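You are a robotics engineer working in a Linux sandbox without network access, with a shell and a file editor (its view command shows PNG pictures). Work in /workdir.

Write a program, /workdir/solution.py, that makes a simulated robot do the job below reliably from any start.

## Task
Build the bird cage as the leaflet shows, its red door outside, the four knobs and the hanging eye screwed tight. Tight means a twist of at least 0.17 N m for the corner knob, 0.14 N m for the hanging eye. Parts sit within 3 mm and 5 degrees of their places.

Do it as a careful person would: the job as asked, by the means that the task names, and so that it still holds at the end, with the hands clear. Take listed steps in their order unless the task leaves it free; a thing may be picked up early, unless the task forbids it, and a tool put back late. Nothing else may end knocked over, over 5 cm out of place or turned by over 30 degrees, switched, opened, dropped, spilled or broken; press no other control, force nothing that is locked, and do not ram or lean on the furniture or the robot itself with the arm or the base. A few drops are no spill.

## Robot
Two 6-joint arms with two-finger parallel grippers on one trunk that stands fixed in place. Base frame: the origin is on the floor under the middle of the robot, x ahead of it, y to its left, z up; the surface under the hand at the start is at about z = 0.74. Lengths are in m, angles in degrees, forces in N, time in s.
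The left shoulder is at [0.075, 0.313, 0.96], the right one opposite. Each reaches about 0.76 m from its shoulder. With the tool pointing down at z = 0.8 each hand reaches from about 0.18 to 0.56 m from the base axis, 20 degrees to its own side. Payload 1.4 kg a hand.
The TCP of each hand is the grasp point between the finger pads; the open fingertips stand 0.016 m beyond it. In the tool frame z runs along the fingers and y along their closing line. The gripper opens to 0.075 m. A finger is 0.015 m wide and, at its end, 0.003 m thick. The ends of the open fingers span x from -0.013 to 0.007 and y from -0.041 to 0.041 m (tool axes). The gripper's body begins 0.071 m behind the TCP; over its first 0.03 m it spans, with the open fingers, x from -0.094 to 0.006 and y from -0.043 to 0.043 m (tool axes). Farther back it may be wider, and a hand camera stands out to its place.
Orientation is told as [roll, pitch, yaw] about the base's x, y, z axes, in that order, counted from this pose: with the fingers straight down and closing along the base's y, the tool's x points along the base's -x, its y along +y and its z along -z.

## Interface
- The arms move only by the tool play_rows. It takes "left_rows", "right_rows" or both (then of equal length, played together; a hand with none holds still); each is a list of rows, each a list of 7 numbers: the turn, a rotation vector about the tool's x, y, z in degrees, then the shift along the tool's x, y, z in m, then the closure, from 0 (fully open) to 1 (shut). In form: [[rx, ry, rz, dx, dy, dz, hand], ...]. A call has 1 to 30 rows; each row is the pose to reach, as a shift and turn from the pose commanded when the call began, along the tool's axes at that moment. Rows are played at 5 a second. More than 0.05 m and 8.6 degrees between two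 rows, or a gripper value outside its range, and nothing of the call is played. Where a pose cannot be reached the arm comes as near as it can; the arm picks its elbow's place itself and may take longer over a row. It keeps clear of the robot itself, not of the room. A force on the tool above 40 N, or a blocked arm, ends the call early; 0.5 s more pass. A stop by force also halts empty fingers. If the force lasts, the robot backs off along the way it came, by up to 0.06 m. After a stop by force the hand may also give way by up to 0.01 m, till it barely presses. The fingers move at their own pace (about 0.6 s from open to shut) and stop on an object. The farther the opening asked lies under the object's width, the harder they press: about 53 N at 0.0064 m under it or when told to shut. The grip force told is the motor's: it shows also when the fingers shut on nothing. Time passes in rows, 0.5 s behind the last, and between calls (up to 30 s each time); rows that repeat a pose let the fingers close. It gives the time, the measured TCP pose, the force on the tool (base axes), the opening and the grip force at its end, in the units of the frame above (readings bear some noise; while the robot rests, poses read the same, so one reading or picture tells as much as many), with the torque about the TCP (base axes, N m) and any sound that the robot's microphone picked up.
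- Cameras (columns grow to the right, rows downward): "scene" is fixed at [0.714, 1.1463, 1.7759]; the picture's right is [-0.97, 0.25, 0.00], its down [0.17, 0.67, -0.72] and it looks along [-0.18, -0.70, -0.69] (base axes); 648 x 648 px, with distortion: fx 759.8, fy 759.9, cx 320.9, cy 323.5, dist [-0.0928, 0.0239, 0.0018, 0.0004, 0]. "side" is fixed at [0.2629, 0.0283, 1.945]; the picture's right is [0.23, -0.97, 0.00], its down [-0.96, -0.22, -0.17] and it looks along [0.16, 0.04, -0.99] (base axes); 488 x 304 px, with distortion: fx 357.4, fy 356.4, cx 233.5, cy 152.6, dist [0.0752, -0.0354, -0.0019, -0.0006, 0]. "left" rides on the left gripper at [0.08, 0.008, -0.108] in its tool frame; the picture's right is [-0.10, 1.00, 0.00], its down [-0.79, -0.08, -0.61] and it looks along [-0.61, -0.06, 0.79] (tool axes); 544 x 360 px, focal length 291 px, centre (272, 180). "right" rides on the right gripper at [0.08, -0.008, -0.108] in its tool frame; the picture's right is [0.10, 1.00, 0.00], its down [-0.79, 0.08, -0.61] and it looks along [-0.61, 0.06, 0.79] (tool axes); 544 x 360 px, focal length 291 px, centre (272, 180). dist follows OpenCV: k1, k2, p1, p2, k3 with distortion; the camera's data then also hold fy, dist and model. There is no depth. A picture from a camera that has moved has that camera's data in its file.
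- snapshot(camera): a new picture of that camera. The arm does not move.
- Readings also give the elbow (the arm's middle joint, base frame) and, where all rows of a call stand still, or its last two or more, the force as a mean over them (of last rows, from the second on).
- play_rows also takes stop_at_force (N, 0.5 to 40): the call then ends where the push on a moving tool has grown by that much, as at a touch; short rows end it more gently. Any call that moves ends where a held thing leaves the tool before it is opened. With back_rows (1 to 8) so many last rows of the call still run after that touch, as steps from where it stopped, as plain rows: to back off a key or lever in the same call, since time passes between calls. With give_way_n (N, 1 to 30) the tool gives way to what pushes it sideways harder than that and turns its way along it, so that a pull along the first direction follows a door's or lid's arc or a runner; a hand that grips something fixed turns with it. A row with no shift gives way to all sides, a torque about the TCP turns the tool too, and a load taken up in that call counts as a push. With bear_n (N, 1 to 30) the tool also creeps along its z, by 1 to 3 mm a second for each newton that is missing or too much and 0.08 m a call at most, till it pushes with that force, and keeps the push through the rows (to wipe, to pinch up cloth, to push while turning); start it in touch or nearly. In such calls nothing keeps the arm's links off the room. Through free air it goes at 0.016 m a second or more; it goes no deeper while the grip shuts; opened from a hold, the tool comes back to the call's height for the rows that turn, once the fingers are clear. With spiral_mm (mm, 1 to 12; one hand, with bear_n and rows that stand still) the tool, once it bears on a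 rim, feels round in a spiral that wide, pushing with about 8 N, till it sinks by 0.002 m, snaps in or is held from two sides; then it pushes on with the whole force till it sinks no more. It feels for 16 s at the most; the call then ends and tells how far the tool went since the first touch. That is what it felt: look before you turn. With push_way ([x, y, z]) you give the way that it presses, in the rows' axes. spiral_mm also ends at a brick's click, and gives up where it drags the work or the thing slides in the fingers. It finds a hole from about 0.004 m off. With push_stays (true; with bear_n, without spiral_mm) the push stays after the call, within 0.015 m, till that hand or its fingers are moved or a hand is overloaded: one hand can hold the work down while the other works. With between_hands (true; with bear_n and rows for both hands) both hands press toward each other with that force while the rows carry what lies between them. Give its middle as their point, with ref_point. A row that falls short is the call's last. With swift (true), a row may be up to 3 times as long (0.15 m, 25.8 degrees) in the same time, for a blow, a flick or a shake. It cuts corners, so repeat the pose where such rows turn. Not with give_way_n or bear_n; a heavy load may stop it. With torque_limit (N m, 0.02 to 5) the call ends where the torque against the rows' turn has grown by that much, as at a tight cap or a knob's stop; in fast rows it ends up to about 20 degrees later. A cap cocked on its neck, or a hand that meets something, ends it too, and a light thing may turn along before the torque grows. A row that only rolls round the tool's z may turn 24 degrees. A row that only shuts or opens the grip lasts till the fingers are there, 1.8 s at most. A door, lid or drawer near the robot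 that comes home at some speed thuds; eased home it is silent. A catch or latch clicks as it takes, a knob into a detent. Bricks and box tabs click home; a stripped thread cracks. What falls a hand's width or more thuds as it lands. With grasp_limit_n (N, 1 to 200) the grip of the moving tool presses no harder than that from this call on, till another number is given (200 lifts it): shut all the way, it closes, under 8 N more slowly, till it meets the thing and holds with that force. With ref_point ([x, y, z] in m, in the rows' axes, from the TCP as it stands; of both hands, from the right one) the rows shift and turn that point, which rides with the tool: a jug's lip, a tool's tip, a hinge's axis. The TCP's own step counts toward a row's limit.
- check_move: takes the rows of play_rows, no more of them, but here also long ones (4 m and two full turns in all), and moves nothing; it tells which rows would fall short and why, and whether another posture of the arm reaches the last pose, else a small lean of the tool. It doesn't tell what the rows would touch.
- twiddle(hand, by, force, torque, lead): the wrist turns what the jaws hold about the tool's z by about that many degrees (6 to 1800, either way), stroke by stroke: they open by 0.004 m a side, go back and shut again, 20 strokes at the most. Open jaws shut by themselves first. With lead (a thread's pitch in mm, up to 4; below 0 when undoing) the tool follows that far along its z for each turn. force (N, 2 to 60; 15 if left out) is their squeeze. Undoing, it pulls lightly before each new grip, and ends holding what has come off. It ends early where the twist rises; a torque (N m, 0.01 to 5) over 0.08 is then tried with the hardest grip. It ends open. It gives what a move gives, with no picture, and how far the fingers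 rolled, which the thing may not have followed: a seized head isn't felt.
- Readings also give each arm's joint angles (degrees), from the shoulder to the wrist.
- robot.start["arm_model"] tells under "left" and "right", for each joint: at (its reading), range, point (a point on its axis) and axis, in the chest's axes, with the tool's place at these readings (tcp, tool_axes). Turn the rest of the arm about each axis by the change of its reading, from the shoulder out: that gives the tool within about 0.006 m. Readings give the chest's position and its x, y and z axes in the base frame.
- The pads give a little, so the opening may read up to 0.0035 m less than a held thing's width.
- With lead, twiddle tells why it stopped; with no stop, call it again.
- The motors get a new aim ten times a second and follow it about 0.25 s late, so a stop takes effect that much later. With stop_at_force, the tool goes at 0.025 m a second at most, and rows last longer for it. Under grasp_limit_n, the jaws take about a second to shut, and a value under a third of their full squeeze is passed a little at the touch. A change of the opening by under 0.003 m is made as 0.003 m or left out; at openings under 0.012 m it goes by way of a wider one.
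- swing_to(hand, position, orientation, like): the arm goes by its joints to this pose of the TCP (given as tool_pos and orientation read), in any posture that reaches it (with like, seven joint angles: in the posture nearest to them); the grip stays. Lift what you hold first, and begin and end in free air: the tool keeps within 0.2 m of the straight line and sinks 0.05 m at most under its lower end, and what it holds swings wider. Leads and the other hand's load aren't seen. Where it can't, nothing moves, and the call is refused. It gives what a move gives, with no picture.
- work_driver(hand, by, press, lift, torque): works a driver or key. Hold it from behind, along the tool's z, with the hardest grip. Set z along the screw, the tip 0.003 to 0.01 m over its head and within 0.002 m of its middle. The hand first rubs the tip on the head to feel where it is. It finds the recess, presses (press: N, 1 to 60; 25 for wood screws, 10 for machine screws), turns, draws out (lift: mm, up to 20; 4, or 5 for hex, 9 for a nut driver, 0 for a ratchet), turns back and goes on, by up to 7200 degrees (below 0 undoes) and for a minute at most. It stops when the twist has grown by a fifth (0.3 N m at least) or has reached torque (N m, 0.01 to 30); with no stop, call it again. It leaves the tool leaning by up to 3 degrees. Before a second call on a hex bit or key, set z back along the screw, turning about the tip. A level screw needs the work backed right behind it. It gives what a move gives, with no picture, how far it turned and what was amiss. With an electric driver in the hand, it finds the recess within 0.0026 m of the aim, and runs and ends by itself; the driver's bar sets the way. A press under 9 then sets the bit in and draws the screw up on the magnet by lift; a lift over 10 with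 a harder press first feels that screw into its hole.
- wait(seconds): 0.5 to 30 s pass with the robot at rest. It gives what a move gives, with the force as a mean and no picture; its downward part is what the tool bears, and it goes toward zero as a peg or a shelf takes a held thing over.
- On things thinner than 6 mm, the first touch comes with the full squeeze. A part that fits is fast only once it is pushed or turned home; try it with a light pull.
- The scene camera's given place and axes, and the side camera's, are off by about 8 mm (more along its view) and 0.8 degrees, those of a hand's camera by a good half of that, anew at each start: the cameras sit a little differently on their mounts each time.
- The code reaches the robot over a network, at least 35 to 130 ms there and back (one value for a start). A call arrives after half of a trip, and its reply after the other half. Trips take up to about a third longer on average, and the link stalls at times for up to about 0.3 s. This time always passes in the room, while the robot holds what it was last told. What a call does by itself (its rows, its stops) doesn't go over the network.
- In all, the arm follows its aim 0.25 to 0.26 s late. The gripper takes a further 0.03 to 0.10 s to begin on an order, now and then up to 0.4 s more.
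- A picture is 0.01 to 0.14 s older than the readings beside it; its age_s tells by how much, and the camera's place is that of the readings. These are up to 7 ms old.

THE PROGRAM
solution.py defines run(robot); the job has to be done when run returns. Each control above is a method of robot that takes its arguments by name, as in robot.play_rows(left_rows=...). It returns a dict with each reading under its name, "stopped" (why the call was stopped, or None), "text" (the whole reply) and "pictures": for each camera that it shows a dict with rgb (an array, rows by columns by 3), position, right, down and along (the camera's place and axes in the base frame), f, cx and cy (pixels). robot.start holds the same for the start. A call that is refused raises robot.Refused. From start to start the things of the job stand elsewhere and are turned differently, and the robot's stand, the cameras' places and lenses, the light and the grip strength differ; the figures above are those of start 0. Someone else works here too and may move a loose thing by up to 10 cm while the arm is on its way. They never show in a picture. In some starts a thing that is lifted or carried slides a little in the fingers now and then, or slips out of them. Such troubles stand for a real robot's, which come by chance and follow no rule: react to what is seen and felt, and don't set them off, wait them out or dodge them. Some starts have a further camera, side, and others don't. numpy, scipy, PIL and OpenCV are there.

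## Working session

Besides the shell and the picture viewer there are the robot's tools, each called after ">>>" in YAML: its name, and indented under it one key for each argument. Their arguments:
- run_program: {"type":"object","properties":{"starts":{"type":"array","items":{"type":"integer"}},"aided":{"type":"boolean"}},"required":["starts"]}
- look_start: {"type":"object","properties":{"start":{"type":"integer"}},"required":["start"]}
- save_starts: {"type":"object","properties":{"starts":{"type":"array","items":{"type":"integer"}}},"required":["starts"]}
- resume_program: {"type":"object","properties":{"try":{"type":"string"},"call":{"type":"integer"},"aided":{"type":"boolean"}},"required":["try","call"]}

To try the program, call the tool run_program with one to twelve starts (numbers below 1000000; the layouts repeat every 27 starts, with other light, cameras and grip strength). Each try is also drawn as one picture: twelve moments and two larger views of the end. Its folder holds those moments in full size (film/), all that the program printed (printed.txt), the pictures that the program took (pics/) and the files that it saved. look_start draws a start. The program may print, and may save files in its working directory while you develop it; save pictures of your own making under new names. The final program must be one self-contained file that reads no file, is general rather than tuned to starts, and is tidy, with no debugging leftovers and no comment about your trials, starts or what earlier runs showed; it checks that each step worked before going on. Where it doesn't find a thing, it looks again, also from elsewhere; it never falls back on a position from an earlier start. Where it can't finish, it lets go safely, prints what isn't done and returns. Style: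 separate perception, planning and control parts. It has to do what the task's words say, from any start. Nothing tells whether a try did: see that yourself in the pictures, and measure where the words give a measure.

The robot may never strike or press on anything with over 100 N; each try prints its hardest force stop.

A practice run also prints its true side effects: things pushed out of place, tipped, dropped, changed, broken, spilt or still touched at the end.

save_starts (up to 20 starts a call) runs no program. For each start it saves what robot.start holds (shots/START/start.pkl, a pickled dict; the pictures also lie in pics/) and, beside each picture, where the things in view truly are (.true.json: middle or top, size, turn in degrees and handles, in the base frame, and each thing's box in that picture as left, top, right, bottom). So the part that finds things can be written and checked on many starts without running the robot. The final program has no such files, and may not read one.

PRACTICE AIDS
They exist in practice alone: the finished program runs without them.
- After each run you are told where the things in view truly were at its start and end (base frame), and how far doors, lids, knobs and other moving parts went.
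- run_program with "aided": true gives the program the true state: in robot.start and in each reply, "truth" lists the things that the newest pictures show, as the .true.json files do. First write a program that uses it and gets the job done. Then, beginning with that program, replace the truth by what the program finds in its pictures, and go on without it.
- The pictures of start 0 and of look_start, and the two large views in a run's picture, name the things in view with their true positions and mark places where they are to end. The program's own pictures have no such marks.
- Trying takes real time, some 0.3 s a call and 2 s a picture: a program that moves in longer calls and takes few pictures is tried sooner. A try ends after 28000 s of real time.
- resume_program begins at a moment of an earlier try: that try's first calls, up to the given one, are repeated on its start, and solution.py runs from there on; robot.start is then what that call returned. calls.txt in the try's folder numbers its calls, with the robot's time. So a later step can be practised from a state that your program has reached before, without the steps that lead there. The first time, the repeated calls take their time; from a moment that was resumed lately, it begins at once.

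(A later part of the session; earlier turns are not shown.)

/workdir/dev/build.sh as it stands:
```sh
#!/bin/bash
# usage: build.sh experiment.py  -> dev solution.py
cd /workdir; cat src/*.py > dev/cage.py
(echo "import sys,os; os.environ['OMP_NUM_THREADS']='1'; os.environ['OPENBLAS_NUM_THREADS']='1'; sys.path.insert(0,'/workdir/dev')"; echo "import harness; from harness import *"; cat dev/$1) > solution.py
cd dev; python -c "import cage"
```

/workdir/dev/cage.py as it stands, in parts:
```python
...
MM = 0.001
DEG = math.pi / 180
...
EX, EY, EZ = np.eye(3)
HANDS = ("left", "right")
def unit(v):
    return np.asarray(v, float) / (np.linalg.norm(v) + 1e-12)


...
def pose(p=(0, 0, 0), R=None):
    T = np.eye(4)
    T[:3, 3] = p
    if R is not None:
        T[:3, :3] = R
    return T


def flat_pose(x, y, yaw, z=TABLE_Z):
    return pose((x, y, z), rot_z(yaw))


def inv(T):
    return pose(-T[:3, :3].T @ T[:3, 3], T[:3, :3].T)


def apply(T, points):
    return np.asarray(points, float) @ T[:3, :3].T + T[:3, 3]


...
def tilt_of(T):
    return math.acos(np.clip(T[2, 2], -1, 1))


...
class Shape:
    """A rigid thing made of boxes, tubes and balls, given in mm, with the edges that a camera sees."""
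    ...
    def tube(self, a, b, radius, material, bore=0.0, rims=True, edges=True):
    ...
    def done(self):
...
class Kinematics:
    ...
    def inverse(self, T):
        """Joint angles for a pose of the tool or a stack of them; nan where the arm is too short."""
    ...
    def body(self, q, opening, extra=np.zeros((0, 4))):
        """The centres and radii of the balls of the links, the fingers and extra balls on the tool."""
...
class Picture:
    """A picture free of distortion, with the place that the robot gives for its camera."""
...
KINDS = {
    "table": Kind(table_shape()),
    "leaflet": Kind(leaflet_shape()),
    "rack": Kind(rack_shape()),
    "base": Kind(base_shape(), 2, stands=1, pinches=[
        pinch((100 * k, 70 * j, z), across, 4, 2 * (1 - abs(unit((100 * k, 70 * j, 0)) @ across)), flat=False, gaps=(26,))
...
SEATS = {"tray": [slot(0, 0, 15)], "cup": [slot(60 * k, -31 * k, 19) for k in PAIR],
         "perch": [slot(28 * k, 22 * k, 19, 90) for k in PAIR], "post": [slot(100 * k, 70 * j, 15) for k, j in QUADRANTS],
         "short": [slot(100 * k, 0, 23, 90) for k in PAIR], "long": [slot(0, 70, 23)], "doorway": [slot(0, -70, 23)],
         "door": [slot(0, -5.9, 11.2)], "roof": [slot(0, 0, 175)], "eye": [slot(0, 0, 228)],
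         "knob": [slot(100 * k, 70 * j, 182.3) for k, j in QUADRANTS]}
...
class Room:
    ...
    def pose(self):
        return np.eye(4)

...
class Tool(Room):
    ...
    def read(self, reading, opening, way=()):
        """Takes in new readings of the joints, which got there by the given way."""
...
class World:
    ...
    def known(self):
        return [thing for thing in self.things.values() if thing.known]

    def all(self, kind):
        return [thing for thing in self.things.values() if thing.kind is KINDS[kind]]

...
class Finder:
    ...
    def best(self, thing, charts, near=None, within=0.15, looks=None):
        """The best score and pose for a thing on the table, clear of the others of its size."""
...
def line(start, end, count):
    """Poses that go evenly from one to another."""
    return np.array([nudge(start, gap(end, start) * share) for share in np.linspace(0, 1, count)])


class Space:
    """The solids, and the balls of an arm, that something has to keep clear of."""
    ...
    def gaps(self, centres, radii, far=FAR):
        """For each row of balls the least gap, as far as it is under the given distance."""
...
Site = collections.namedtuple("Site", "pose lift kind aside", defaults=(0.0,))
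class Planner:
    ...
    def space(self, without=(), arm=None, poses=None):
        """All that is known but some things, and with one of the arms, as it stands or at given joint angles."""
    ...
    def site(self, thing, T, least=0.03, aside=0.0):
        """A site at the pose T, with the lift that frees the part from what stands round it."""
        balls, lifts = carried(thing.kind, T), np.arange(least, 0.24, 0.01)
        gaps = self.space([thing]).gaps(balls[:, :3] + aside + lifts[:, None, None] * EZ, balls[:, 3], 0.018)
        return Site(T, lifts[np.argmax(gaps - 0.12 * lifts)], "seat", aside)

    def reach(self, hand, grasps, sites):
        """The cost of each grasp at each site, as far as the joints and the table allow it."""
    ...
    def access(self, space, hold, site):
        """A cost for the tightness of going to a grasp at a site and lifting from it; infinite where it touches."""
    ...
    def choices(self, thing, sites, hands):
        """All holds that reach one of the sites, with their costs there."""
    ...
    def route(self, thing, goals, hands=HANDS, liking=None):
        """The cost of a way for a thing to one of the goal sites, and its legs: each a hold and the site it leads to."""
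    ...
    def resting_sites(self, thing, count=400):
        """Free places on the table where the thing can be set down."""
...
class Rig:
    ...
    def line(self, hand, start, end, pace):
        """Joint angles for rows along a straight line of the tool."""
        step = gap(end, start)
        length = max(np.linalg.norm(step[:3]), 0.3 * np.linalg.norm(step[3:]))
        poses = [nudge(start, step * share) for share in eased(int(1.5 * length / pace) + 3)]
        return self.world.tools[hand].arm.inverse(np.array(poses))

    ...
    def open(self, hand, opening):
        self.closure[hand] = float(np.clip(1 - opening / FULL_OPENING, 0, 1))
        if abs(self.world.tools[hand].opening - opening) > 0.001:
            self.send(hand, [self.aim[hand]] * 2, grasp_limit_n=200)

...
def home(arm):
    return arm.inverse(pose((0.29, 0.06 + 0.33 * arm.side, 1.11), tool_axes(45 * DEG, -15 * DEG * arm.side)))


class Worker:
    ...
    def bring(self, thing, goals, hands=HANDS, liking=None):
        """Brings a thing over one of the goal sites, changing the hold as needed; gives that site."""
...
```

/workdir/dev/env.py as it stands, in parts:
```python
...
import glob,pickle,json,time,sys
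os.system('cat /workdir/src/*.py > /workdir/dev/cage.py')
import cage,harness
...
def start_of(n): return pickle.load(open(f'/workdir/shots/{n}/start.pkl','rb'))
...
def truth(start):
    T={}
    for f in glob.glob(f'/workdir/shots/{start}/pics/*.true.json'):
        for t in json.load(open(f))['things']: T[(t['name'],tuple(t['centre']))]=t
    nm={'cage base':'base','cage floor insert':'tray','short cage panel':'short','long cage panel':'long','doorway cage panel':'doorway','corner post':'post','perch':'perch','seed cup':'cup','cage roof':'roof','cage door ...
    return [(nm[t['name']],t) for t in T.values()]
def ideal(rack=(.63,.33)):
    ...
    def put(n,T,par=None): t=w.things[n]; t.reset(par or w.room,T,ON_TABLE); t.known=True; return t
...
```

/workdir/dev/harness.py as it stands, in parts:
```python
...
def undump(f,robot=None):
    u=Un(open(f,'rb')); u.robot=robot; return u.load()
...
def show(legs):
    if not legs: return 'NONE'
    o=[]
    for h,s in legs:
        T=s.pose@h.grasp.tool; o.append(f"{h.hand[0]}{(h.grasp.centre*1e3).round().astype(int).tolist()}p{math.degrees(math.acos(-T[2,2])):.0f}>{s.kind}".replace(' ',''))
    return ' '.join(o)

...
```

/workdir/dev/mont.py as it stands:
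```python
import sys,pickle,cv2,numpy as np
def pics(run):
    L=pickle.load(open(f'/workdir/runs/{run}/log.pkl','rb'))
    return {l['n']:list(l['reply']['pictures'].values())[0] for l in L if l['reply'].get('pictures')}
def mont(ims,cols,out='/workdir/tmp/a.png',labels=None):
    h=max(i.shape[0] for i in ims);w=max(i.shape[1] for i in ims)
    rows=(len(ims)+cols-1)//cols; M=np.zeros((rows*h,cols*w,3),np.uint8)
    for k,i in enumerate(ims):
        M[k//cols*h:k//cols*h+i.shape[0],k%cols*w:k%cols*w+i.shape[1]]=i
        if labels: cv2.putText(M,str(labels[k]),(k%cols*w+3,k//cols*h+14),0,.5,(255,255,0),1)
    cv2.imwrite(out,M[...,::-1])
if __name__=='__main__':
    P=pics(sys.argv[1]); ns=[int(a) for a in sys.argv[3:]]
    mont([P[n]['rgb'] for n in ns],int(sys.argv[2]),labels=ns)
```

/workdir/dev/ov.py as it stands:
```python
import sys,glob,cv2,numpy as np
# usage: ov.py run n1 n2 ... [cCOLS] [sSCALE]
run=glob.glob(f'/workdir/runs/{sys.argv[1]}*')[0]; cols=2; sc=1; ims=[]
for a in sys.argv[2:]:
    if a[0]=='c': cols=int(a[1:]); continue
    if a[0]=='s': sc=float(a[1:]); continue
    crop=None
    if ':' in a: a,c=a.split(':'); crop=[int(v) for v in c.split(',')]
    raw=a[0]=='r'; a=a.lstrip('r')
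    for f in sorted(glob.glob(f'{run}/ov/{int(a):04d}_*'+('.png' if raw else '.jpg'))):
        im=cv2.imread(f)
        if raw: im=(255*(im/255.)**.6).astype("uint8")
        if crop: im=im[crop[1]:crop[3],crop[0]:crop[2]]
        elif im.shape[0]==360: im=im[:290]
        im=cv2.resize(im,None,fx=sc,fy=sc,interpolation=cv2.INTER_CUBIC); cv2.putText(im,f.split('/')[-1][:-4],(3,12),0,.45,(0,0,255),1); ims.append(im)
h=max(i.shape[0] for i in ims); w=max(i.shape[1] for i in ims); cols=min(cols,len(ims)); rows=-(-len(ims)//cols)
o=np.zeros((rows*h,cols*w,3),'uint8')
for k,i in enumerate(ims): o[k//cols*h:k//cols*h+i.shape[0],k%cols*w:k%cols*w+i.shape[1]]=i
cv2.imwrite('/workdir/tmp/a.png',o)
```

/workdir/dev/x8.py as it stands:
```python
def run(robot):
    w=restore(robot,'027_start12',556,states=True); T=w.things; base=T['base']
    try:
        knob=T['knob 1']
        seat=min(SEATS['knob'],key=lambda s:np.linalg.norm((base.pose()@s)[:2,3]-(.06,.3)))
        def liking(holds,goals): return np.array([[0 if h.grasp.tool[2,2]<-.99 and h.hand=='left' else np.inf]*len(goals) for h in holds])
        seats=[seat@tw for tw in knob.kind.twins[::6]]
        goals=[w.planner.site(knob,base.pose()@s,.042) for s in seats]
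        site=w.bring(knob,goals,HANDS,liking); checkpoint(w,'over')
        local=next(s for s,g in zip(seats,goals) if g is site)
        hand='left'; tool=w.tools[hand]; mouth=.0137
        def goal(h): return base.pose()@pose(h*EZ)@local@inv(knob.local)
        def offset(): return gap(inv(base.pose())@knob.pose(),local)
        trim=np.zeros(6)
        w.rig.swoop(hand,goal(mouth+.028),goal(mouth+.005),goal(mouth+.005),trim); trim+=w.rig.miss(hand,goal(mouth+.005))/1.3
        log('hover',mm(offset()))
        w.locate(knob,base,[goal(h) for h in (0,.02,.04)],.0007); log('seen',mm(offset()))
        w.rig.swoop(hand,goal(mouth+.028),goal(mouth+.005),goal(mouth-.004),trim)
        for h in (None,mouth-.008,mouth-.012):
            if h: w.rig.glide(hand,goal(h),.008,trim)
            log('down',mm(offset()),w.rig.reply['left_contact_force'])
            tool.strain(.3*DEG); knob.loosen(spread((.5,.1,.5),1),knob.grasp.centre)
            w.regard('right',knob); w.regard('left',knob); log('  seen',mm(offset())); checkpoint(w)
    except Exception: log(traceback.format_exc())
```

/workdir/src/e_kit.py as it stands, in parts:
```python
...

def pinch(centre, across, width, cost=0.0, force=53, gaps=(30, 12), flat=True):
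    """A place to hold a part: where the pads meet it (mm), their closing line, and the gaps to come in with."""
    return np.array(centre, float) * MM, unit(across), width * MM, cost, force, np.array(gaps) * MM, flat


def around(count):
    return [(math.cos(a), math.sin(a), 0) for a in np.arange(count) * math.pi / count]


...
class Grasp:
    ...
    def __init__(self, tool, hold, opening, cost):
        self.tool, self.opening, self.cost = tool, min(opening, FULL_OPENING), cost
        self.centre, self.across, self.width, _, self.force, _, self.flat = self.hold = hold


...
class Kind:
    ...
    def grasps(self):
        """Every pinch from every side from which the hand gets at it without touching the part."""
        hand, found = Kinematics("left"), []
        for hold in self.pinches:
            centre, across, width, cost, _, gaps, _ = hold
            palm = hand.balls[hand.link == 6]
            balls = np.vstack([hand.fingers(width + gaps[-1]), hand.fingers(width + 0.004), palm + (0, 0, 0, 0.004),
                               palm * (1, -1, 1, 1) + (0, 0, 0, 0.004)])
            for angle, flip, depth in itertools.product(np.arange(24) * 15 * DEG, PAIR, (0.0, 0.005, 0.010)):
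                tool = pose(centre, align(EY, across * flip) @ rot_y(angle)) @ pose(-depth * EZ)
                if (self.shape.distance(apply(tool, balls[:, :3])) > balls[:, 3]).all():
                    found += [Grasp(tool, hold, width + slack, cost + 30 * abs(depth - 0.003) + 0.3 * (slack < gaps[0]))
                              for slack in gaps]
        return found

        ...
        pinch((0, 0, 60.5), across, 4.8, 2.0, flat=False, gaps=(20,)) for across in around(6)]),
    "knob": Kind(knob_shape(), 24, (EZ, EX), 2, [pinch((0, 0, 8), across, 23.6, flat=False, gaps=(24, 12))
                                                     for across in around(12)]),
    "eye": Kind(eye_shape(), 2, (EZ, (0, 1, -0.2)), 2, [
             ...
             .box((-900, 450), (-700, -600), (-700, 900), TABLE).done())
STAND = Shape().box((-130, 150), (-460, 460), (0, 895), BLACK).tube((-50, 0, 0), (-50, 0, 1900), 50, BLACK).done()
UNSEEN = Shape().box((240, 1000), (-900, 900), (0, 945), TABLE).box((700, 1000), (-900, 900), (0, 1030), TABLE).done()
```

```bash
cd /workdir/dev; python - <<'E'
s=open('env.py').read()
s=s.replace("os.system('cat /workdir/src/*.py > /workdir/dev/cage.py')","_s=''.join(open(f).read() for f in sorted(glob.glob('/workdir/src/*.py')))\nif open('/workdir/dev/cage.py').read()!=_s: open(f'/tmp/c{os.getpid()}','w').write(_s); os.system(f'cp /tmp/c{os.getpid()} /workdir/dev/c{os.getpid()}; mv /workdir/dev/c{os.getpid()} /workdir/dev/cage.py')")
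open('env.py','w').write(s)
E
(python routes.py .68 .33 .41 0 -90 > ../tmp/r1.txt 2>&1 &  python routes.py .68 .23 .41 -.03 -90 > ../tmp/r2.txt 2>&1; wait);  paste ../tmp/r1.txt ../tmp/r2.txt | cut -c1-200;  (python routes.py .68 .43 .41 0 -90 > ../tmp/r1.txt 2>&1 &  python routes.py .63 .33 .37 0 -90 > ../tmp/r2.txt 2>&1; wait);  paste ../tmp/r1.txt ../tmp/r2.txt | cut -c1-200; python - <<'E'
from env import *
for n in range(27):
    t=dict(truth(n)); b=t['base']; print(n,t['long']['centre'][:2],b['centre'][:2],b['yaw'],end=' | ')
E
```

```text
['.68', '.33', '.41', '0', '-90']	['.68', '.23', '.41', '-.03', '-90']
   tray 0.7 r[28,22,19]p45>seat	   tray 0.6 r[28,22,19]p45>seat
   cup 1 1.5 r[0,0,21]p30>seat	   cup 1 1.5 r[0,0,21]p30>seat
   cup 2 1.3 r[0,0,21]p45>seat	   cup 2 1.3 r[0,0,21]p45>seat
   perch 1 1.4 l[0,0,73]p15>seat	   perch 1 2.2 l[0,0,73]p30>seat
   perch 2 2.2 l[0,0,73]p30>seat	   perch 2 2.1 l[0,0,73]p30>seat
   post 1 1.4 r[0,0,125]p75>seat	   post 1 1.4 r[0,0,145]p45>seat
   post 2 0.9 l[0,0,125]p45>seat	   post 2 1.0 l[0,0,125]p45>seat
   post 3 0.8 l[0,0,125]p45>seat	   post 3 0.9 l[0,0,125]p45>seat
   post 4 0.5 l[0,0,125]p45>seat	   post 4 0.5 l[0,0,125]p45>seat
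   short 1 2.2 l[-34,0,144]p45>seat	   short 1 1.3 l[17,0,144]p45>seat
   short 2 14.1 l[0,0,104]p47>air r[-58,0,130]p51>air l[17,0,144]p60>seat	   short 2 13.1 r[34,0,144]p83>air l[-17,0,144]p49>air r[17,0,144]p60>seat
   doorway 3.6 l[0,0,104]p15>rack	   doorway 3.6 l[0,0,104]p15>rack
   long 2.9 l[0,0,104]p60>seat	   long 3.0 l[0,0,104]p60>seat
   doorway 7.8 l[0,0,104]p62>air r[0,0,144]p60>seat	   doorway 7.7 l[0,0,104]p89>air r[0,0,144]p45>seat
   door inf NONE	   door inf NONE
   roof 0.7 r[0,0,47]p45>seat	   roof 0.7 r[0,0,47]p45>seat
['.68', '.43', '.41', '0', '-90']	['.63', '.33', '.37', '0', '-90']
   tray 0.7 r[28,22,19]p45>seat	   tray 0.6 r[28,22,19]p45>seat
   cup 1 1.5 r[0,0,21]p30>seat	   cup 1 1.5 r[0,0,21]p30>seat
   cup 2 1.4 r[0,0,21]p30>seat	   cup 2 1.2 r[0,0,21]p45>seat
   perch 1 1.8 l[0,0,73]p15>seat	   perch 1 0.9 l[0,0,73]p15>seat
   perch 2 2.7 l[0,0,73]p30>seat	   perch 2 1.9 l[0,0,73]p15>seat
   post 1 1.2 l[0,0,125]p60>seat	   post 1 1.2 r[0,0,125]p60>seat
   post 2 0.8 l[0,0,125]p45>seat	   post 2 0.8 l[0,0,145]p45>seat
   post 3 0.8 l[0,0,125]p45>seat	   post 3 0.8 l[0,0,125]p45>seat
   post 4 0.5 l[0,0,125]p45>seat	   post 4 0.6 l[0,0,125]p45>seat
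   short 1 0.6 l[0,0,144]p45>seat	   short 1 0.9 l[0,0,144]p30>seat
   short 2 8.2 l[58,0,77]p55>air r[0,0,144]p45>seat	   short 2 7.6 l[58,0,77]p53>air r[-17,0,144]p45>seat
   doorway 3.6 l[0,0,104]p15>rack	   doorway 3.2 l[0,0,104]p15>rack
   long 3.0 l[0,0,104]p60>seat	   long 2.7 l[0,0,104]p60>seat
   doorway 7.4 l[0,0,104]p95>air r[0,0,144]p45>seat	   doorway 7.0 l[0,0,104]p89>air r[0,0,144]p45>seat
   door inf NONE	   door 7.6 r[0,0,56]p90>air l[0,-14,59]p15>seat
   roof 2.4 r[0,0,60]p45>seat	   roof 0.6 r[0,0,47]p45>seat
0 [0.63, 0.43] [0.56, 0.186] 28.0 | 1 [0.63, 0.38] [0.571, 0.163] 8.0 | 2 [0.63, 0.28] [0.596, -0.046] -179.0 | 3 [0.63, 0.33] [0.552, 0.08] 70.0 | 4 [0.58, 0.33] [0.569, 0.089] -178.0 | 5 [0.58, 0.28] [0.491, 0.005] 160.0 | 6 [0.63, 0.23] [0.609, -0.054] 84.0 | 7 [0.58, 0.33] [0.47, 0.065] -90.0 | 8 [0.58, 0.38] [0.501, 0.132] -147.0 | 9 [0.63, 0.28] [0.539, 0.018] -88.0 | 10 [0.68, 0.23] [0.657, -0.047] 81.0 | 11 [0.68, 0.38] [0.56, 0.094] -92.0 | 12 [0.58, 0.33] [0.512, 0.052] 167.0 | 13 [0.68, 0.33] [0.576, 0.048] -92.0 | 14 [0.58, 0.33] [0.481, 0.085] -93.0 | 15 [0.63, 0.43] [0.523, 0.156] 13.0 | 16 [0.68, 0.23] [0.649, -0.037] 110.0 | 17 [0.63, 0.28] [0.506, 0.02] -97.0 | 18 [0.63, 0.28] [0.508, 0.024] -94.0 | 19 [0.63, 0.28] [0.501, 0.031] -85.0 | 20 [0.58, 0.33] [0.47, 0.065] -90.0 | 21 [0.63, 0.28] [0.52, 0.015] -90.0 | 22 [0.68, 0.23] [0.664, -0.063] 7.0 | 23 [0.68, 0.28] [0.634, -0.03] 0.0 | 24 [0.63, 0.38] [0.565, 0.146] -24.0 | 25 [0.63, 0.38] [0.513, 0.109] -93.0 | 26 [0.63, 0.38] [0.627, 0.119] 104.0 | 
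```

```bash
cd /workdir/dev; cat > built.py <<'E'
from env import *
def built(rack,spot,upto='roof'):
    w,P=ideal(rack)
    for t in w.tools.values(): t.read(home(t.arm),.03)
    b=w.put('base',spot)
    for kind in ('tray','cup','perch','post','short','long','doorway','door','roof'):
        for t,s in zip(w.all(kind),SEATS[kind]): w.put(t.name,s,w.things['doorway'] if kind=='door' else b)
        if kind==upto: break
    return w,P
def key(h): return (h.hand[0],tuple((h.grasp.centre*1e3).round().astype(int).tolist()),round(math.degrees(math.acos(-h.grasp.tool[2,2]))))
E
cat > t.py <<'E'
from built import *
for x in (.37,.41):
    w,P=built((.68,.33),flat_pose(x,0,-90*DEG),'doorway'); d=w.put('door',flat_pose(.42,-.3,1)@KINDS['door'].rests[0]); dw=w.things['doorway']
    g=P.site(d,dw.pose()@SEATS['door'][0],.078,dw.pose()[:3,:3]@(0,-.015,0)); sp=P.space([d]); print(g.lift)
    H,C=P.choices(d,[g],HANDS); print(len(H),collections.Counter(key(h) for h in H if P.access(sp,h,g)<9))
    st=P.site(d,d.pose()); H,C=P.choices(d,[st],HANDS); print(len(H),collections.Counter(key(h) for h in H if P.access(sp,h,st)<9))
    for i in range(3): t=time.time(); c,l=P.route(d,[g]); print(c,show(l),time.time()-t)
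E
python t.py
```

```text
0.078
444 Counter({('l', (0, -14, 59), 15): 5, ('r', (0, -14, 59), 15): 5})
68 Counter({('r', (0, 0, 56), 120): 6, ('r', (0, 0, 56), 105): 6, ('r', (0, 0, 56), 90): 6, ('r', (0, 0, 56), 75): 6, ('r', (0, 0, 56), 60): 6, ('r', (0, 0, 33), 120): 4, ('r', (0, 0, 33), 105): 4, ('r', (0, 0, 33), 90): 4, ('r', (0, 0, 33), 75): 4, ('r', (0, 0, 33), 60): 4, ('r', (0, 0, 33), 45): 4, ('r', (0, 0, 14), 75): 2, ('r', (0, 0, 14), 60): 2})
7.328502714404763 r[0,0,56]p98>air l[0,-14,59]p15>seat 1.6090807914733887
7.403246263433795 r[0,0,56]p62>air l[0,-14,59]p15>seat 1.9721879959106445
7.808262656434292 r[0,0,56]p76>air l[0,-14,59]p15>seat 1.463374376296997
0.078
276 Counter()
68 Counter({('r', (0, 0, 56), 120): 6, ('r', (0, 0, 56), 105): 6, ('r', (0, 0, 56), 90): 6, ('r', (0, 0, 56), 75): 6, ('r', (0, 0, 56), 60): 6, ('r', (0, 0, 33), 120): 4, ('r', (0, 0, 33), 105): 4, ('r', (0, 0, 33), 90): 4, ('r', (0, 0, 33), 75): 4, ('r', (0, 0, 33), 60): 4, ('r', (0, 0, 33), 45): 4, ('r', (0, 0, 14), 75): 2, ('r', (0, 0, 14), 60): 2})
inf NONE 0.5769009590148926
inf NONE 0.6090738773345947
inf NONE 0.572312593460083
```

```bash
cd /workdir/dev; cat > t.py <<'E'
from built import *
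x=.41
w,P=built((.68,.33),flat_pose(x,0,-90*DEG),'doorway'); d=w.put('door',flat_pose(.42,-.3,1)@KINDS['door'].rests[0]); dw=w.things['doorway']
g=P.site(d,dw.pose()@SEATS['door'][0],.078,dw.pose()[:3,:3]@(0,-.015,0)); sp=P.space([d]); arm=w.tools['left'].arm
print(dw.pose()[:3,3],g.pose[:3,3])
for gr in d.kind.grasps:
    T=g.pose@gr.tool
    if gr.centre[1]<-.01 and gr.opening<.03 and T[0,2]>0 and T[2,2]<.1 and abs(np.linalg.norm(gr.tool[:3,3]-gr.centre)-.005)<.001:
        q=arm.inverse(T); c,r=arm.body(q,gr.opening); gp=sp.gaps(c[0][:,None],np.zeros(1))-r
        print(key(Hold('left',gr))[2],T[:3,0].round(1),P.reach('left',[gr],[g])[0],(q/DEG).round(),round(gp.min()*1e3,1),gp.argmin(),P.access(sp,Hold('left',gr),g))
E
python t.py
```

```text
[ 0.34 -0.    0.76] [ 0.33 -0.    0.77]
90 [ 0.  0. -1.] [inf] [  74.   50.  140. -100.  164.   -0.] -53.8 11 inf
75 [-0.3  0.  -1. ] [inf] [ 71.  29. 138. -38. 156.  36.] -2.5 26 inf
60 [-0.5  0.  -0.9] [0.41] [ 66.  22. 130.  -7. 142.  48.] 0.6 28 inf
45 [-0.7 -0.  -0.7] [0.08] [ 60.  21. 121.  12. 128.  51.] 1.9 28 inf
30 [-0.9 -0.  -0.5] [0.02] [ 55.  24. 110.  27. 114.  51.] -9.5 76 inf
15 [1.  0.  0.3] [inf] [  60.   24.  114.   35.  103. -121.] 3.0 0 0.4345616517742007
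30 [0.9 0.  0.5] [inf] [  66.   24.  122.   20.  117. -118.] 3.0 0 0.4162467802630509
45 [0.7 0.  0.7] [inf] [  70.   28.  129.    5.  132. -117.] 3.0 0 inf
60 [0.5 0.  0.9] [inf] [  73.   35.  133.  -15.  146. -121.] -36.2 26 inf
75 [0.3 0.  1. ] [inf] [  74.   48.  136.  -49.  159. -137.] -43.5 11 inf
90 [0. 0. 1.] [inf] [  74.   73.  129. -111.  164. -180.] -69.7 11 inf
```

```bash
cd /workdir/dev; cat > t.py <<'E'
from env import *
ims=[]
for n,cam in ((0,'scene'),(0,'side'),(10,'scene')):
    d=start_of(n); p=Picture(d['pictures'][cam]); im=(255*(p.rgb/255.)**.6).astype('u1').copy(); k=2
    im=cv2.resize(im,None,fx=k,fy=k,interpolation=cv2.INTER_CUBIC)
    def pr(P): c=apply(inv(p.given),np.array(P)*MM); return ((c[:2]/c[2]*p.f+p.centre+.5)*k).astype(int)
    for a,b in itertools.combinations(itertools.product((-130,150),(-460,460),(740,895)),2):
        if sum(x!=y for x,y in zip(a,b))==1: cv2.line(im,tuple(pr(a)),tuple(pr(b)),(255,0,0),1)
    c=pr((50,0,850)); im=np.pad(im,((400,400),(400,400),(0,0))); ims.append(im[c[1]+100:c[1]+760,c[0]+130:c[0]+670])
cv2.imwrite('../tmp/a.png',np.hstack(ims)[...,::-1])
E
python t.py
```

```text
(no output)
```

View /workdir/tmp/a.png

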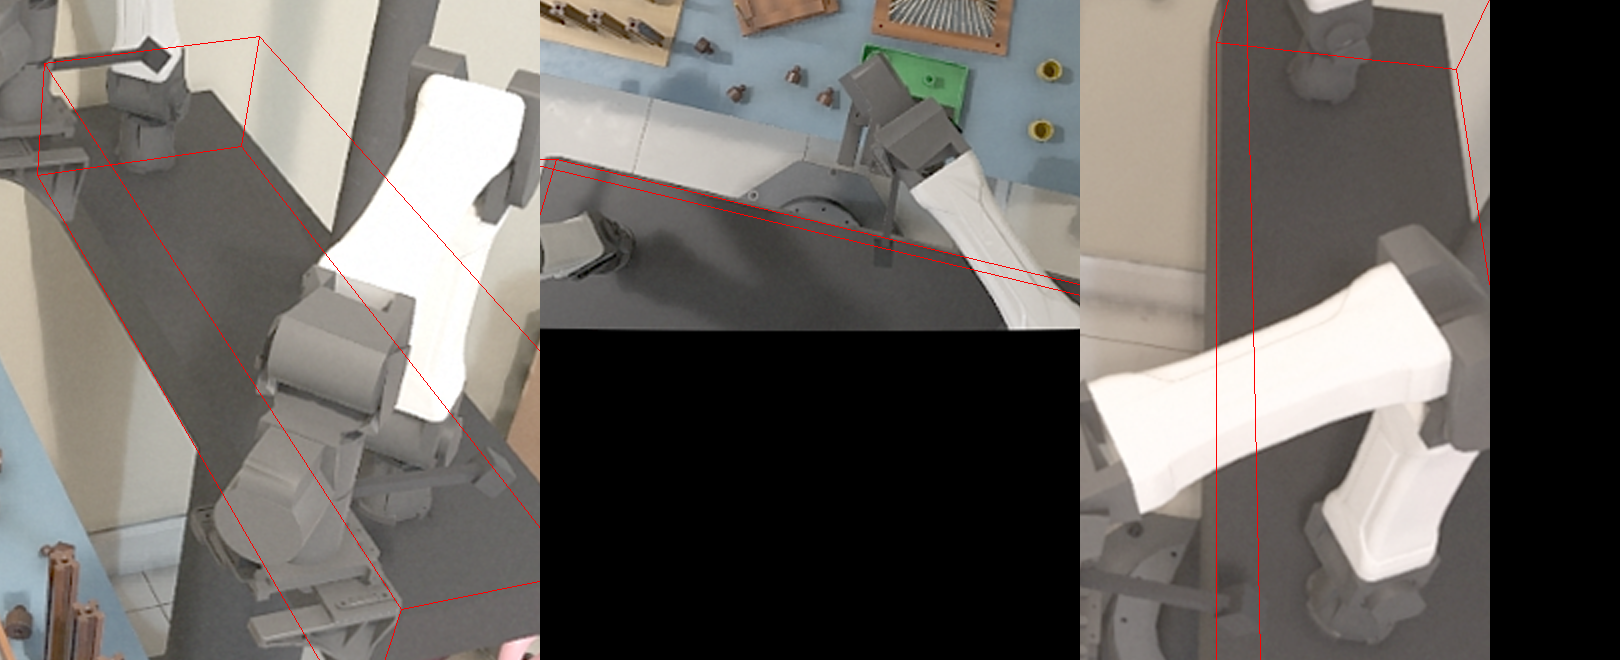

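```bash
cd /workdir/dev; cat > t.py <<'E'
from env import *
ims=[]
for n,cam in ((0,'scene'),(10,'scene'),(2,'scene'),(0,'side')):
    d=start_of(n); p=Picture(d['pictures'][cam]); im=(255*(p.rgb/255.)**.6).astype('u1').copy(); k=2
    im=cv2.resize(im,None,fx=k,fy=k,interpolation=cv2.INTER_CUBIC)
    def pr(P): c=apply(inv(p.given),np.array(P)*MM); return ((c[:2]/c[2]*p.f+p.centre+.5)*k).astype(int)
    for z,col in ((820,(255,0,0)),(850,(0,255,0)),(880,(0,0,255))):
        for a,b in itertools.combinations(itertools.product((-100,150),(-460,460),(z,)),2):
            if sum(x!=y for x,y in zip(a,b))==1: cv2.line(im,tuple(pr(a)),tuple(pr(b)),col,1)
        for y in (-300,300): cv2.circle(im,tuple(pr((60,y,z))),2,col,-1)
    c=pr((50,-250 if cam=='scene' else 200,850)); im=np.pad(im,((400,400),(400,400),(0,0))); ims.append(im[c[1]+240:c[1]+560,c[0]+230:c[0]+570])
cv2.imwrite('../tmp/a.png',np.hstack(ims)[...,::-1])
E
python t.py
```

```text
(no output)
```

View /workdir/tmp/a.png

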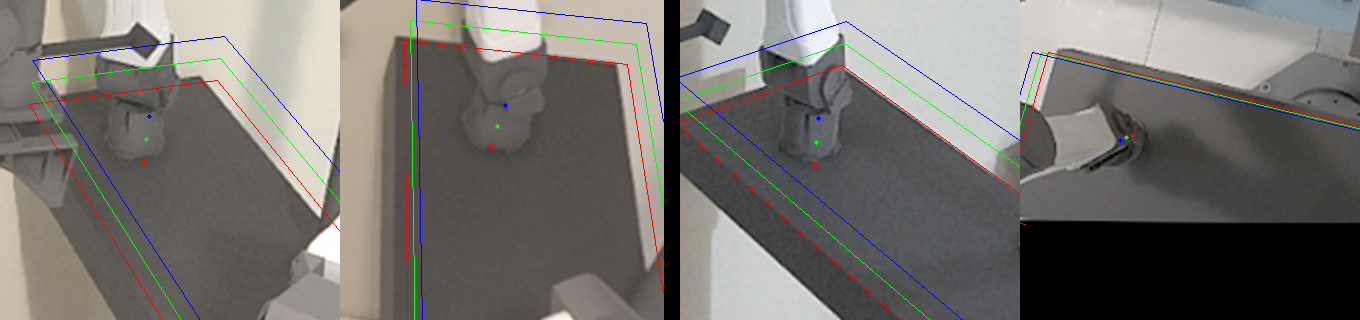

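```bash
cd /workdir; python - <<'E'
p='src/e_kit.py'; s=open(p).read()
s=s.replace('STAND = Shape().box((-130, 150), (-460, 460), (0, 895), BLACK).tube((-50, 0, 0), (-50, 0, 1900), 50, BLACK).done()',
'''STAND = (Shape().box((-130, 153), (-460, 460), (0, 852), BLACK).tube((-50, 0, 0), (-50, 0, 1900), 50, BLACK)
         .tube((60, 300, 0), (60, 300, 895), 50, BLACK).tube((60, -300, 0), (60, -300, 895), 50, BLACK).done())''')
open(p,'w').write(s)
E
cd dev; cat > t.py <<'E'
from built import *
w=undump('/workdir/runs/027_start12/ck/556.pkl'); P=w.planner; T=w.things; base=T['base']
for n in ('knob 1','knob 3','knob 2'):
    k=T[n]; st=P.site(k,k.pose()); sp=P.space([k]); H,C=P.choices(k,[st],HANDS); why=collections.Counter(); best=[]
    names=[t.name for t in w.world.known() if t is not k]+['stand','surr']
    for h in H:
        arm=w.tools[h.hand].arm; q=arm.inverse(st.pose@h.grasp.tool); c,r=arm.body(q,h.grasp.opening)
        g=[Space([pl]).gaps(c,r)[0] for pl in sp.placed]; why[names[np.argmin(g)]]+=1; best.append((round(min(g)*1e3,1),key(h)[2],names[np.argmin(g)]))
    print(n,why,sorted(best)[::-1][:8])
print(T['table'].pose()[:3,3],T['table'].pose()[:3,2], np.sqrt(np.diag(w.world.belief.cov)[T['rack'].span])*1e3)
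E
python t.py
```

```text
knob 1 Counter({'stand': 112, 'table': 99, 'roof': 72, 'rack': 67, 'doorway': 41, 'short 1': 22, 'post 4': 22, 'base': 4, 'door': 2, 'knob 3': 1}) [(np.float64(3.1), 75, 'table'), (np.float64(3.1), 75, 'table'), (np.float64(3.0), 90, 'table'), (np.float64(1.7), 75, 'table'), (np.float64(1.7), 75, 'table'), (np.float64(1.5), 90, 'table'), (np.float64(1.2), 45, 'table'), (np.float64(0.9), 90, 'stand')]
knob 3 Counter({'roof': 92, 'table': 80, 'post 4': 70, 'stand': 67, 'doorway': 54, 'short 1': 45, 'door': 19, 'post 3': 6, 'rack': 5}) [(np.float64(4.4), 90, 'doorway'), (np.float64(4.4), 90, 'doorway'), (np.float64(2.4), 90, 'table'), (np.float64(2.4), 90, 'table'), (np.float64(1.3), 75, 'table'), (np.float64(0.4), 60, 'table'), (np.float64(-0.3), 75, 'table'), (np.float64(-1.2), 60, 'table')]
knob 2 Counter({'table': 70, 'rack': 63, 'post 2': 3, 'roof': 2}) [(np.float64(2.3), 90, 'table'), (np.float64(1.2), 105, 'table'), (np.float64(1.1), 105, 'table'), (np.float64(0.2), 120, 'table'), (np.float64(0.0), 120, 'rack'), (np.float64(-0.3), 135, 'table'), (np.float64(-0.7), 105, 'table'), (np.float64(-1.6), 120, 'table')]
[0.58 0.07 0.74] [ 0. -0.  1.] [1.65 1.41 0.08 0.27 0.3  3.27]
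```

```bash
cd /workdir/dev; cat > t.py <<'E'
from built import *
w=undump('/workdir/runs/027_start12/ck/556.pkl'); P=w.planner; T=w.things; base=T['base']
print(T['table'].pose()[2,3]*1e3,TABLE_Z)
for n in ('knob 1',):
    k=T[n]; st=P.site(k,k.pose()); sp=P.space([k]); H,C=P.choices(k,[st],HANDS); best=[]; print(k.pose()*[1,1,1,1e3])
    names=[t.name for t in w.world.known() if t is not k]+['stand','surr']
    for h in H:
        U=st.pose@h.grasp.tool
        if U[2,3]<.758 or h.grasp.opening>.04 or abs(U[2,1])>.2: continue
        arm=w.tools[h.hand].arm; q=arm.inverse(U); c,r=arm.body(q,h.grasp.opening)
        g=[Space([pl]).gaps(c,r)[0] for pl in sp.placed]; gp=sp.gaps(c[0][:,None],np.zeros(1))-r
        print(key(h),round(U[2,3]*1e3,1),U[:3,2],U[:3,0],round(min(g)*1e3,1),names[np.argmin(g)],gp.argmin())
E
python t.py
```

```text
739.7334544110263 0.74
[[  -0.09   -0.68    0.73  267.41]
 [   0.11   -0.74   -0.67  226.65]
 [   0.99    0.02    0.14  751.3 ]
 [   0.      0.      0.   1000.  ]]
('l', (0, 0, 8), 120) 760.3 [ 0.44 -0.43 -0.79] [-0.59  0.52 -0.62] -1.7 stand 28
('l', (0, 0, 8), 105) 761.6 [ 0.27 -0.28 -0.92] [-0.68  0.62 -0.39] 0.2 rack 38
('l', (0, 0, 8), 90) 762.3 [ 0.09 -0.11 -0.99] [-0.73  0.67 -0.14] 0.1 rack 38
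('l', (0, 0, 8), 75) 762.3 [-0.1   0.07 -0.99] [-0.73  0.67  0.12] -0.5 rack 39
('l', (0, 0, 8), 60) 761.7 [-0.29  0.24 -0.93] [-0.68  0.63  0.37] -4.6 roof 13
('l', (0, 0, 8), 45) 760.4 [-0.45  0.4  -0.8 ] [-0.58  0.55  0.6 ] -32.0 roof 11
('r', (0, 0, 8), 45) 760.4 [-0.45  0.4  -0.8 ] [-0.58  0.55  0.6 ] -12.7 roof 11
('r', (0, 0, 8), 30) 758.6 [-0.59  0.52 -0.62] [ 0.44 -0.43 -0.79] -1.9 rack 81
```

```bash
cd /workdir; python - <<'E'
p='src/e_kit.py'; s=open(p).read()
s=s.replace('''def pinch(centre, across, width, cost=0.0, force=53, gaps=(30, 12), flat=True):
    """A place to hold a part: where the pads meet it (mm), their closing line, and the gaps to come in with."""
    return np.array(centre, float) * MM, unit(across), width * MM, cost, force, np.array(gaps) * MM, flat
''','''def pinch(centre, across, width, cost=0.0, force=53, gaps=(30, 12), flat=True, depths=(0, 5, 10)):
    """A place to hold a part (mm): where the pads meet it, their closing line, the gaps to come in with, how far beyond the TCP."""
    return np.array(centre, float) * MM, unit(across), width * MM, cost, force, np.array(gaps) * MM, flat, np.array(depths) * MM
''')
s=s.replace('self.force, _, self.flat = self.hold = hold','self.force, _, self.flat, *_ = self.hold = hold')
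s=s.replace('centre, across, width, cost, _, gaps, _ = hold','centre, across, width, cost, _, gaps, _, depths = hold')
s=s.replace('PAIR, (0.0, 0.005, 0.010)):','PAIR, depths):')
s=s.replace('cost + 30 * abs(depth - 0.003) + 0.3 * (slack < gaps[0]))','cost + 30 * abs(depth - 0.003) + 25 * (gaps[0] - slack))')
s=s.replace('''[pinch((0, 0, 8), across, 23.6, flat=False, gaps=(24, 12))
                                                     for across in around(12)]),''','''[
        pinch((0, 0, 9), across, 23.6, flat=False, gaps=(22, 13, 7), depths=(7, 10.5)) for across in around(12)]),''')
open(p,'w').write(s)
E
cd dev; sed -i "s/knob=T\['knob 1'\]/knob=T['knob 4']/" x8.py; ./build.sh x8.py; cat > t.py <<'E'
from built import *
w=undump('/workdir/runs/027_start12/ck/556.pkl'); P=w.planner; T=w.things; base=T['base']
def liking(holds,goals): return np.array([[0 if h.grasp.tool[2,2]<-.99 and h.hand=='left' else np.inf]*len(goals) for h in holds])
seat=min(SEATS['knob'],key=lambda s:np.linalg.norm((base.pose()@s)[:2,3]-(.06,.3)))
for n in ('knob 1','knob 2','knob 3','knob 4'):
    k=T[n]; goals=[P.site(k,base.pose()@seat@tw,.042) for tw in k.kind.twins[::6]]; t=time.time(); c,l=P.route(k,goals,HANDS,liking); print(n,c,show(l),time.time()-t)
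E
python t.py
```

```text
knob 1 inf NONE 3.6771085262298584
knob 2 inf NONE 1.9298405647277832
knob 3 inf NONE 2.064479112625122
knob 4 inf NONE 2.023984432220459
```

```bash
cd /workdir/dev; cat > t.py <<'E'
from built import *
w=undump('/workdir/runs/027_start12/ck/556.pkl'); P=w.planner; T=w.things; base=T['base']
def liking(holds,goals): return np.array([[0 if h.grasp.tool[2,2]<-.99 and h.hand=='left' else np.inf]*len(goals) for h in holds])
seat=min(SEATS['knob'],key=lambda s:np.linalg.norm((base.pose()@s)[:2,3]-(.06,.3)))
for n in ('knob 1','knob 2','knob 3','knob 4','eye'):
    k=T[n]; st=P.site(k,k.pose()); sp=P.space([k]); H,C=P.choices(k,[st],HANDS)
    ok=[h for h in H if P.access(sp,h,st)<9]
    print(n,st.lift,len(H),collections.Counter(key(h)[::2] for h in ok))
k=T['knob 4']; sp=P.space([k]); rs=P.resting_sites(k); print(len(rs), collections.Counter(round(tilt_of(s.pose)/DEG) for s in rs))
g=P.site(k,base.pose()@seat,.042); H,C=P.choices(k,[g],HANDS); ok=[h for h in H if P.access(sp,h,g)<9]
print(collections.Counter(key(h)[::2] for h in ok))
s=[s for s in rs if tilt_of(s.pose)<.1]; s=min(s,key=lambda s:np.linalg.norm(s.pose[:2,3]-(.45,-.3))); H,C=P.choices(k,[s],HANDS); ok=[h for h in H if P.access(sp,h,s)<1.2]
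print(s.pose[:3,3],collections.Counter(key(h)[::2] for h in ok))
E
python t.py
```

```text
knob 1 0.03 510 Counter({('l', 90): 3})
knob 2 0.03 159 Counter({('l', 105): 2, ('l', 90): 2})
knob 3 0.03 558 Counter({('l', 75): 1})
knob 4 0.03 315 Counter({('l', 90): 2})
eye 0.03 358 Counter({('r', 75): 2})
400 Counter({0: 208, 90: 192})
Counter({('l', 15): 63, ('l', 30): 53, ('l', 0): 46, ('l', 45): 43, ('r', 30): 31, ('r', 45): 28, ('r', 15): 27, ('l', 60): 1, ('r', 60): 1})
[ 0.45 -0.32  0.74] Counter({('r', 15): 96, ('r', 30): 69, ('r', 0): 48})
```

```bash
cd /workdir/dev; cat > t.py <<'E'
from built import *
w=undump('/workdir/runs/027_start12/ck/556.pkl'); P=w.planner; T=w.things; base=T['base']
for seat in SEATS['knob']:
  for n in ('knob 1','knob 2','knob 4'):
    k=T[n]; goals=[Site(base.pose()@pose(.008*EZ)@seat@tw,.033,'seat') for tw in k.kind.twins]; t=time.time(); c,l=P.route(k,goals); print(goals[0].pose[:2,3],n,round(c,1),show(l),round(time.time()-t))
E
python t.py
python - <<'E'
s=open('x8.py').read()
s=s.replace("for tw in knob.kind.twins[::6]]","for tw in knob.kind.twins]").replace("goals=[w.planner.site(knob,base.pose()@s,.042) for s in seats]","goals=[Site(base.pose()@pose(.008*EZ)@s,.033,'seat') for s in seats]").replace("w.bring(knob,goals,HANDS,liking)","w.bring(knob,goals)")
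open('x8.py','w').write(s)
E
./build.sh x8.py
```

```text
[0.49 0.08] knob 1 2.2 l[0,0,9]p90>seat 1
[0.49 0.08] knob 2 8.8 l[0,0,9]p15>table l[0,0,9]p45>seat 2
[0.49 0.08] knob 4 7.1 l[0,0,9]p0>table l[0,0,9]p75>seat 2
[ 0.48 -0.06] knob 1 16.5 l[0,0,9]p15>table l[0,0,9]p107>air r[0,0,9]p45>seat 3
[ 0.48 -0.06] knob 2 inf NONE 3
[ 0.48 -0.06] knob 4 15.8 l[0,0,9]p0>table l[0,0,9]p43>air r[0,0,9]p30>seat 3
[0.29 0.09] knob 1 inf NONE 4
[0.29 0.09] knob 2 inf NONE 2
[0.29 0.09] knob 4 inf NONE 3
[ 0.28 -0.04] knob 1 14.3 l[0,0,9]p15>table l[0,0,9]p15>table r[0,0,9]p60>seat 3
[ 0.28 -0.04] knob 2 10.9 l[0,0,9]p25>air r[0,0,9]p30>seat 2
[ 0.28 -0.04] knob 4 inf NONE 3
```

```bash
cd /workdir/dev; python - <<'E'
s=open('x8.py').read()
s=s.replace("knob=T['knob 4']","knob=T['knob 1']").replace("-(.06,.3)))","-(.5,.1)))").replace("for h in (0,.02,.04)","for h in (.01,.02,.04)").replace("(None,mouth-.008,mouth-.012)","(None,mouth-.007,mouth-.010)")
open('x8.py','w').write(s)
E
./build.sh x8.py
```

```text
(no output)
```

>>> resume_program:
  try: "027_start12"
  call: 556

```text
start 12: the program ran to its end; ended at 1142 s after 28 calls; force stops 0; side effects: cg knob3 is still touched; picture: runs/029_start12/film.png
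truly, at the start (base frame, m): cage base middle [0.512, 0.052, 0.838], turned 167.0 degrees; cage floor insert middle [0.317, -0.303, 0.753], turned -80.0 degrees; short cage panel middle [0.4, 0.33, 0.823], turned -90.0 degrees; short cage panel middle [0.46, 0.33, 0.823], turned -90.0 degrees; doorway cage panel middle [0.515, 0.33, 0.823], turned -90.0 degrees; long cage panel middle [0.58, 0.33, 0.823], turned -90.0 degrees; cage door middle [0.378, 0.211, 0.75], turned 161.0 degrees; corner post middle [0.33, 0.415, 0.828], turned -90.0 degrees; corner post middle [0.33, 0.358, 0.828], turned -90.0 degrees; corner post middle [0.33, 0.301, 0.828], turned -90.0 degrees; corner post middle [0.33, 0.244, 0.828], turned -90.0 degrees; perch middle [0.38, 0.478, 0.787], turned -90.0 degrees; seed cup middle [0.497, -0.413, 0.755], turned 175.0 degrees; perch middle [0.46, 0.478, 0.787], turned -90.0 degrees; seed cup middle [0.443, -0.418, 0.755], turned -24.0 degrees; cage roof middle [0.542, -0.224, 0.771], turned -76.0 degrees
truly, at the end (base frame, m): cage base middle [0.384, 0.018, 0.838], turned 176.0 degrees; cage floor insert middle [0.384, 0.018, 0.768], turned -4.0 degrees; short cage panel middle [0.284, 0.025, 0.838], turned 86.0 degrees; short cage panel middle [0.483, 0.011, 0.838], turned 86.0 degrees; doorway cage panel middle [0.388, 0.093, 0.838], turned 176.0 degrees; long cage panel middle [0.378, -0.053, 0.838], turned 176.0 degrees; cage door middle [0.389, 0.105, 0.808], turned 176.0 degrees; corner post middle [0.289, 0.095, 0.835], turned -94.0 degrees; corner post middle [0.279, -0.045, 0.835], turned 175.0 degrees; corner post middle [0.488, 0.081, 0.835], turned -94.0 degrees; corner post middle [0.479, -0.059, 0.835], turned -92.0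 degrees; perch middle [0.413, 0.038, 0.798], turned 86.0 degrees; seed cup middle [0.442, -0.017, 0.774], turned -157.0 degrees; perch middle [0.354, -0.002, 0.798], turned 86.0 degrees; seed cup middle [0.326, 0.054, 0.774], turned 65.0 degrees; cage roof middle [0.384, 0.017, 0.946], turned 176.0 degrees
```

```bash
cd /workdir/dev; ./L 029 190; ls ../runs/029_start12/ov/*.jpg | xargs -n1 basename | tr '\n' ' '
```

```text
[556] route knob 1 2.2 l[0,0,9]p90>seat
[564] at [0.8 -0.9 -0.4 | 0.2 -0.2 -0.2] 0.5
[566] hold 0.35 [-0.9 -0.0 -1.3 | 0.2 4.3 -0.3]
[568] hold 0.57 [-0.2 -0.1 -0.6 | 0.0 1.8 -0.0]
[568] CHECKPOINT over 1121s 13r
[569] hover [1.9 0.2 14.6 | -0.1 -1.1 0.1]
[569] views 8 [0.71 0.74 0.75 0.76 0.77 0.8  0.81 0.82]
[571]     right 0.18 
[572]     left 0.41 
[572]   doubt 0.73
[572] views 15 [0.6  0.6  0.61 0.61 0.61 0.62 0.62 0.62]
[574]     right 0.33 
[575]     left 0.48 
[575]   doubt 0.62
[575] seen [2.0 0.1 14.8 | -1.2 -1.8 -0.5]
[576] down [0.3 -1.1 4.5 | -0.7 -1.8 0.3] [-4.5, 2.3, 5.1]
[577]     right 0.25 
[578]     left 0.52 
[578]   seen [-0.2 -1.4 6.1 | -1.8 -0.9 0.5]
[578] CHECKPOINT  1138s 29r
[579] down [-0.4 -0.6 5.2 | -0.7 -1.4 -0.0] [-3.7, 1.6, 5.4]
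[580]     right 0.22 
[581]     left 0.5 
[581]   seen [-0.8 -0.9 6.6 | -0.8 -1.2 -0.0]
[581] CHECKPOINT  1140s 33r
[582] down [-1.0 -0.5 5.2 | -0.5 -1.7 -0.2] [-5.4, 3.2, 13.0]
[583]     right 0.24 
[584]     left 0.52 
[584]   seen [-1.1 -0.8 6.7 | -1.1 -1.4 -0.0]
[584] CHECKPOINT  1141s 38r
0560_left.jpg 0562_left.jpg 0566_left.jpg 0568_left.jpg 0571_right.jpg 0572_left.jpg 0574_right.jpg 0575_left.jpg 0577_right.jpg 0578_left.jpg 0580_right.jpg 0581_left.jpg 0583_right.jpg 0584_left.jpg 
```

```bash
cd /workdir/dev; python ov.py 029 s1 c2 574 575 583 584
```

```text
(no output)
```

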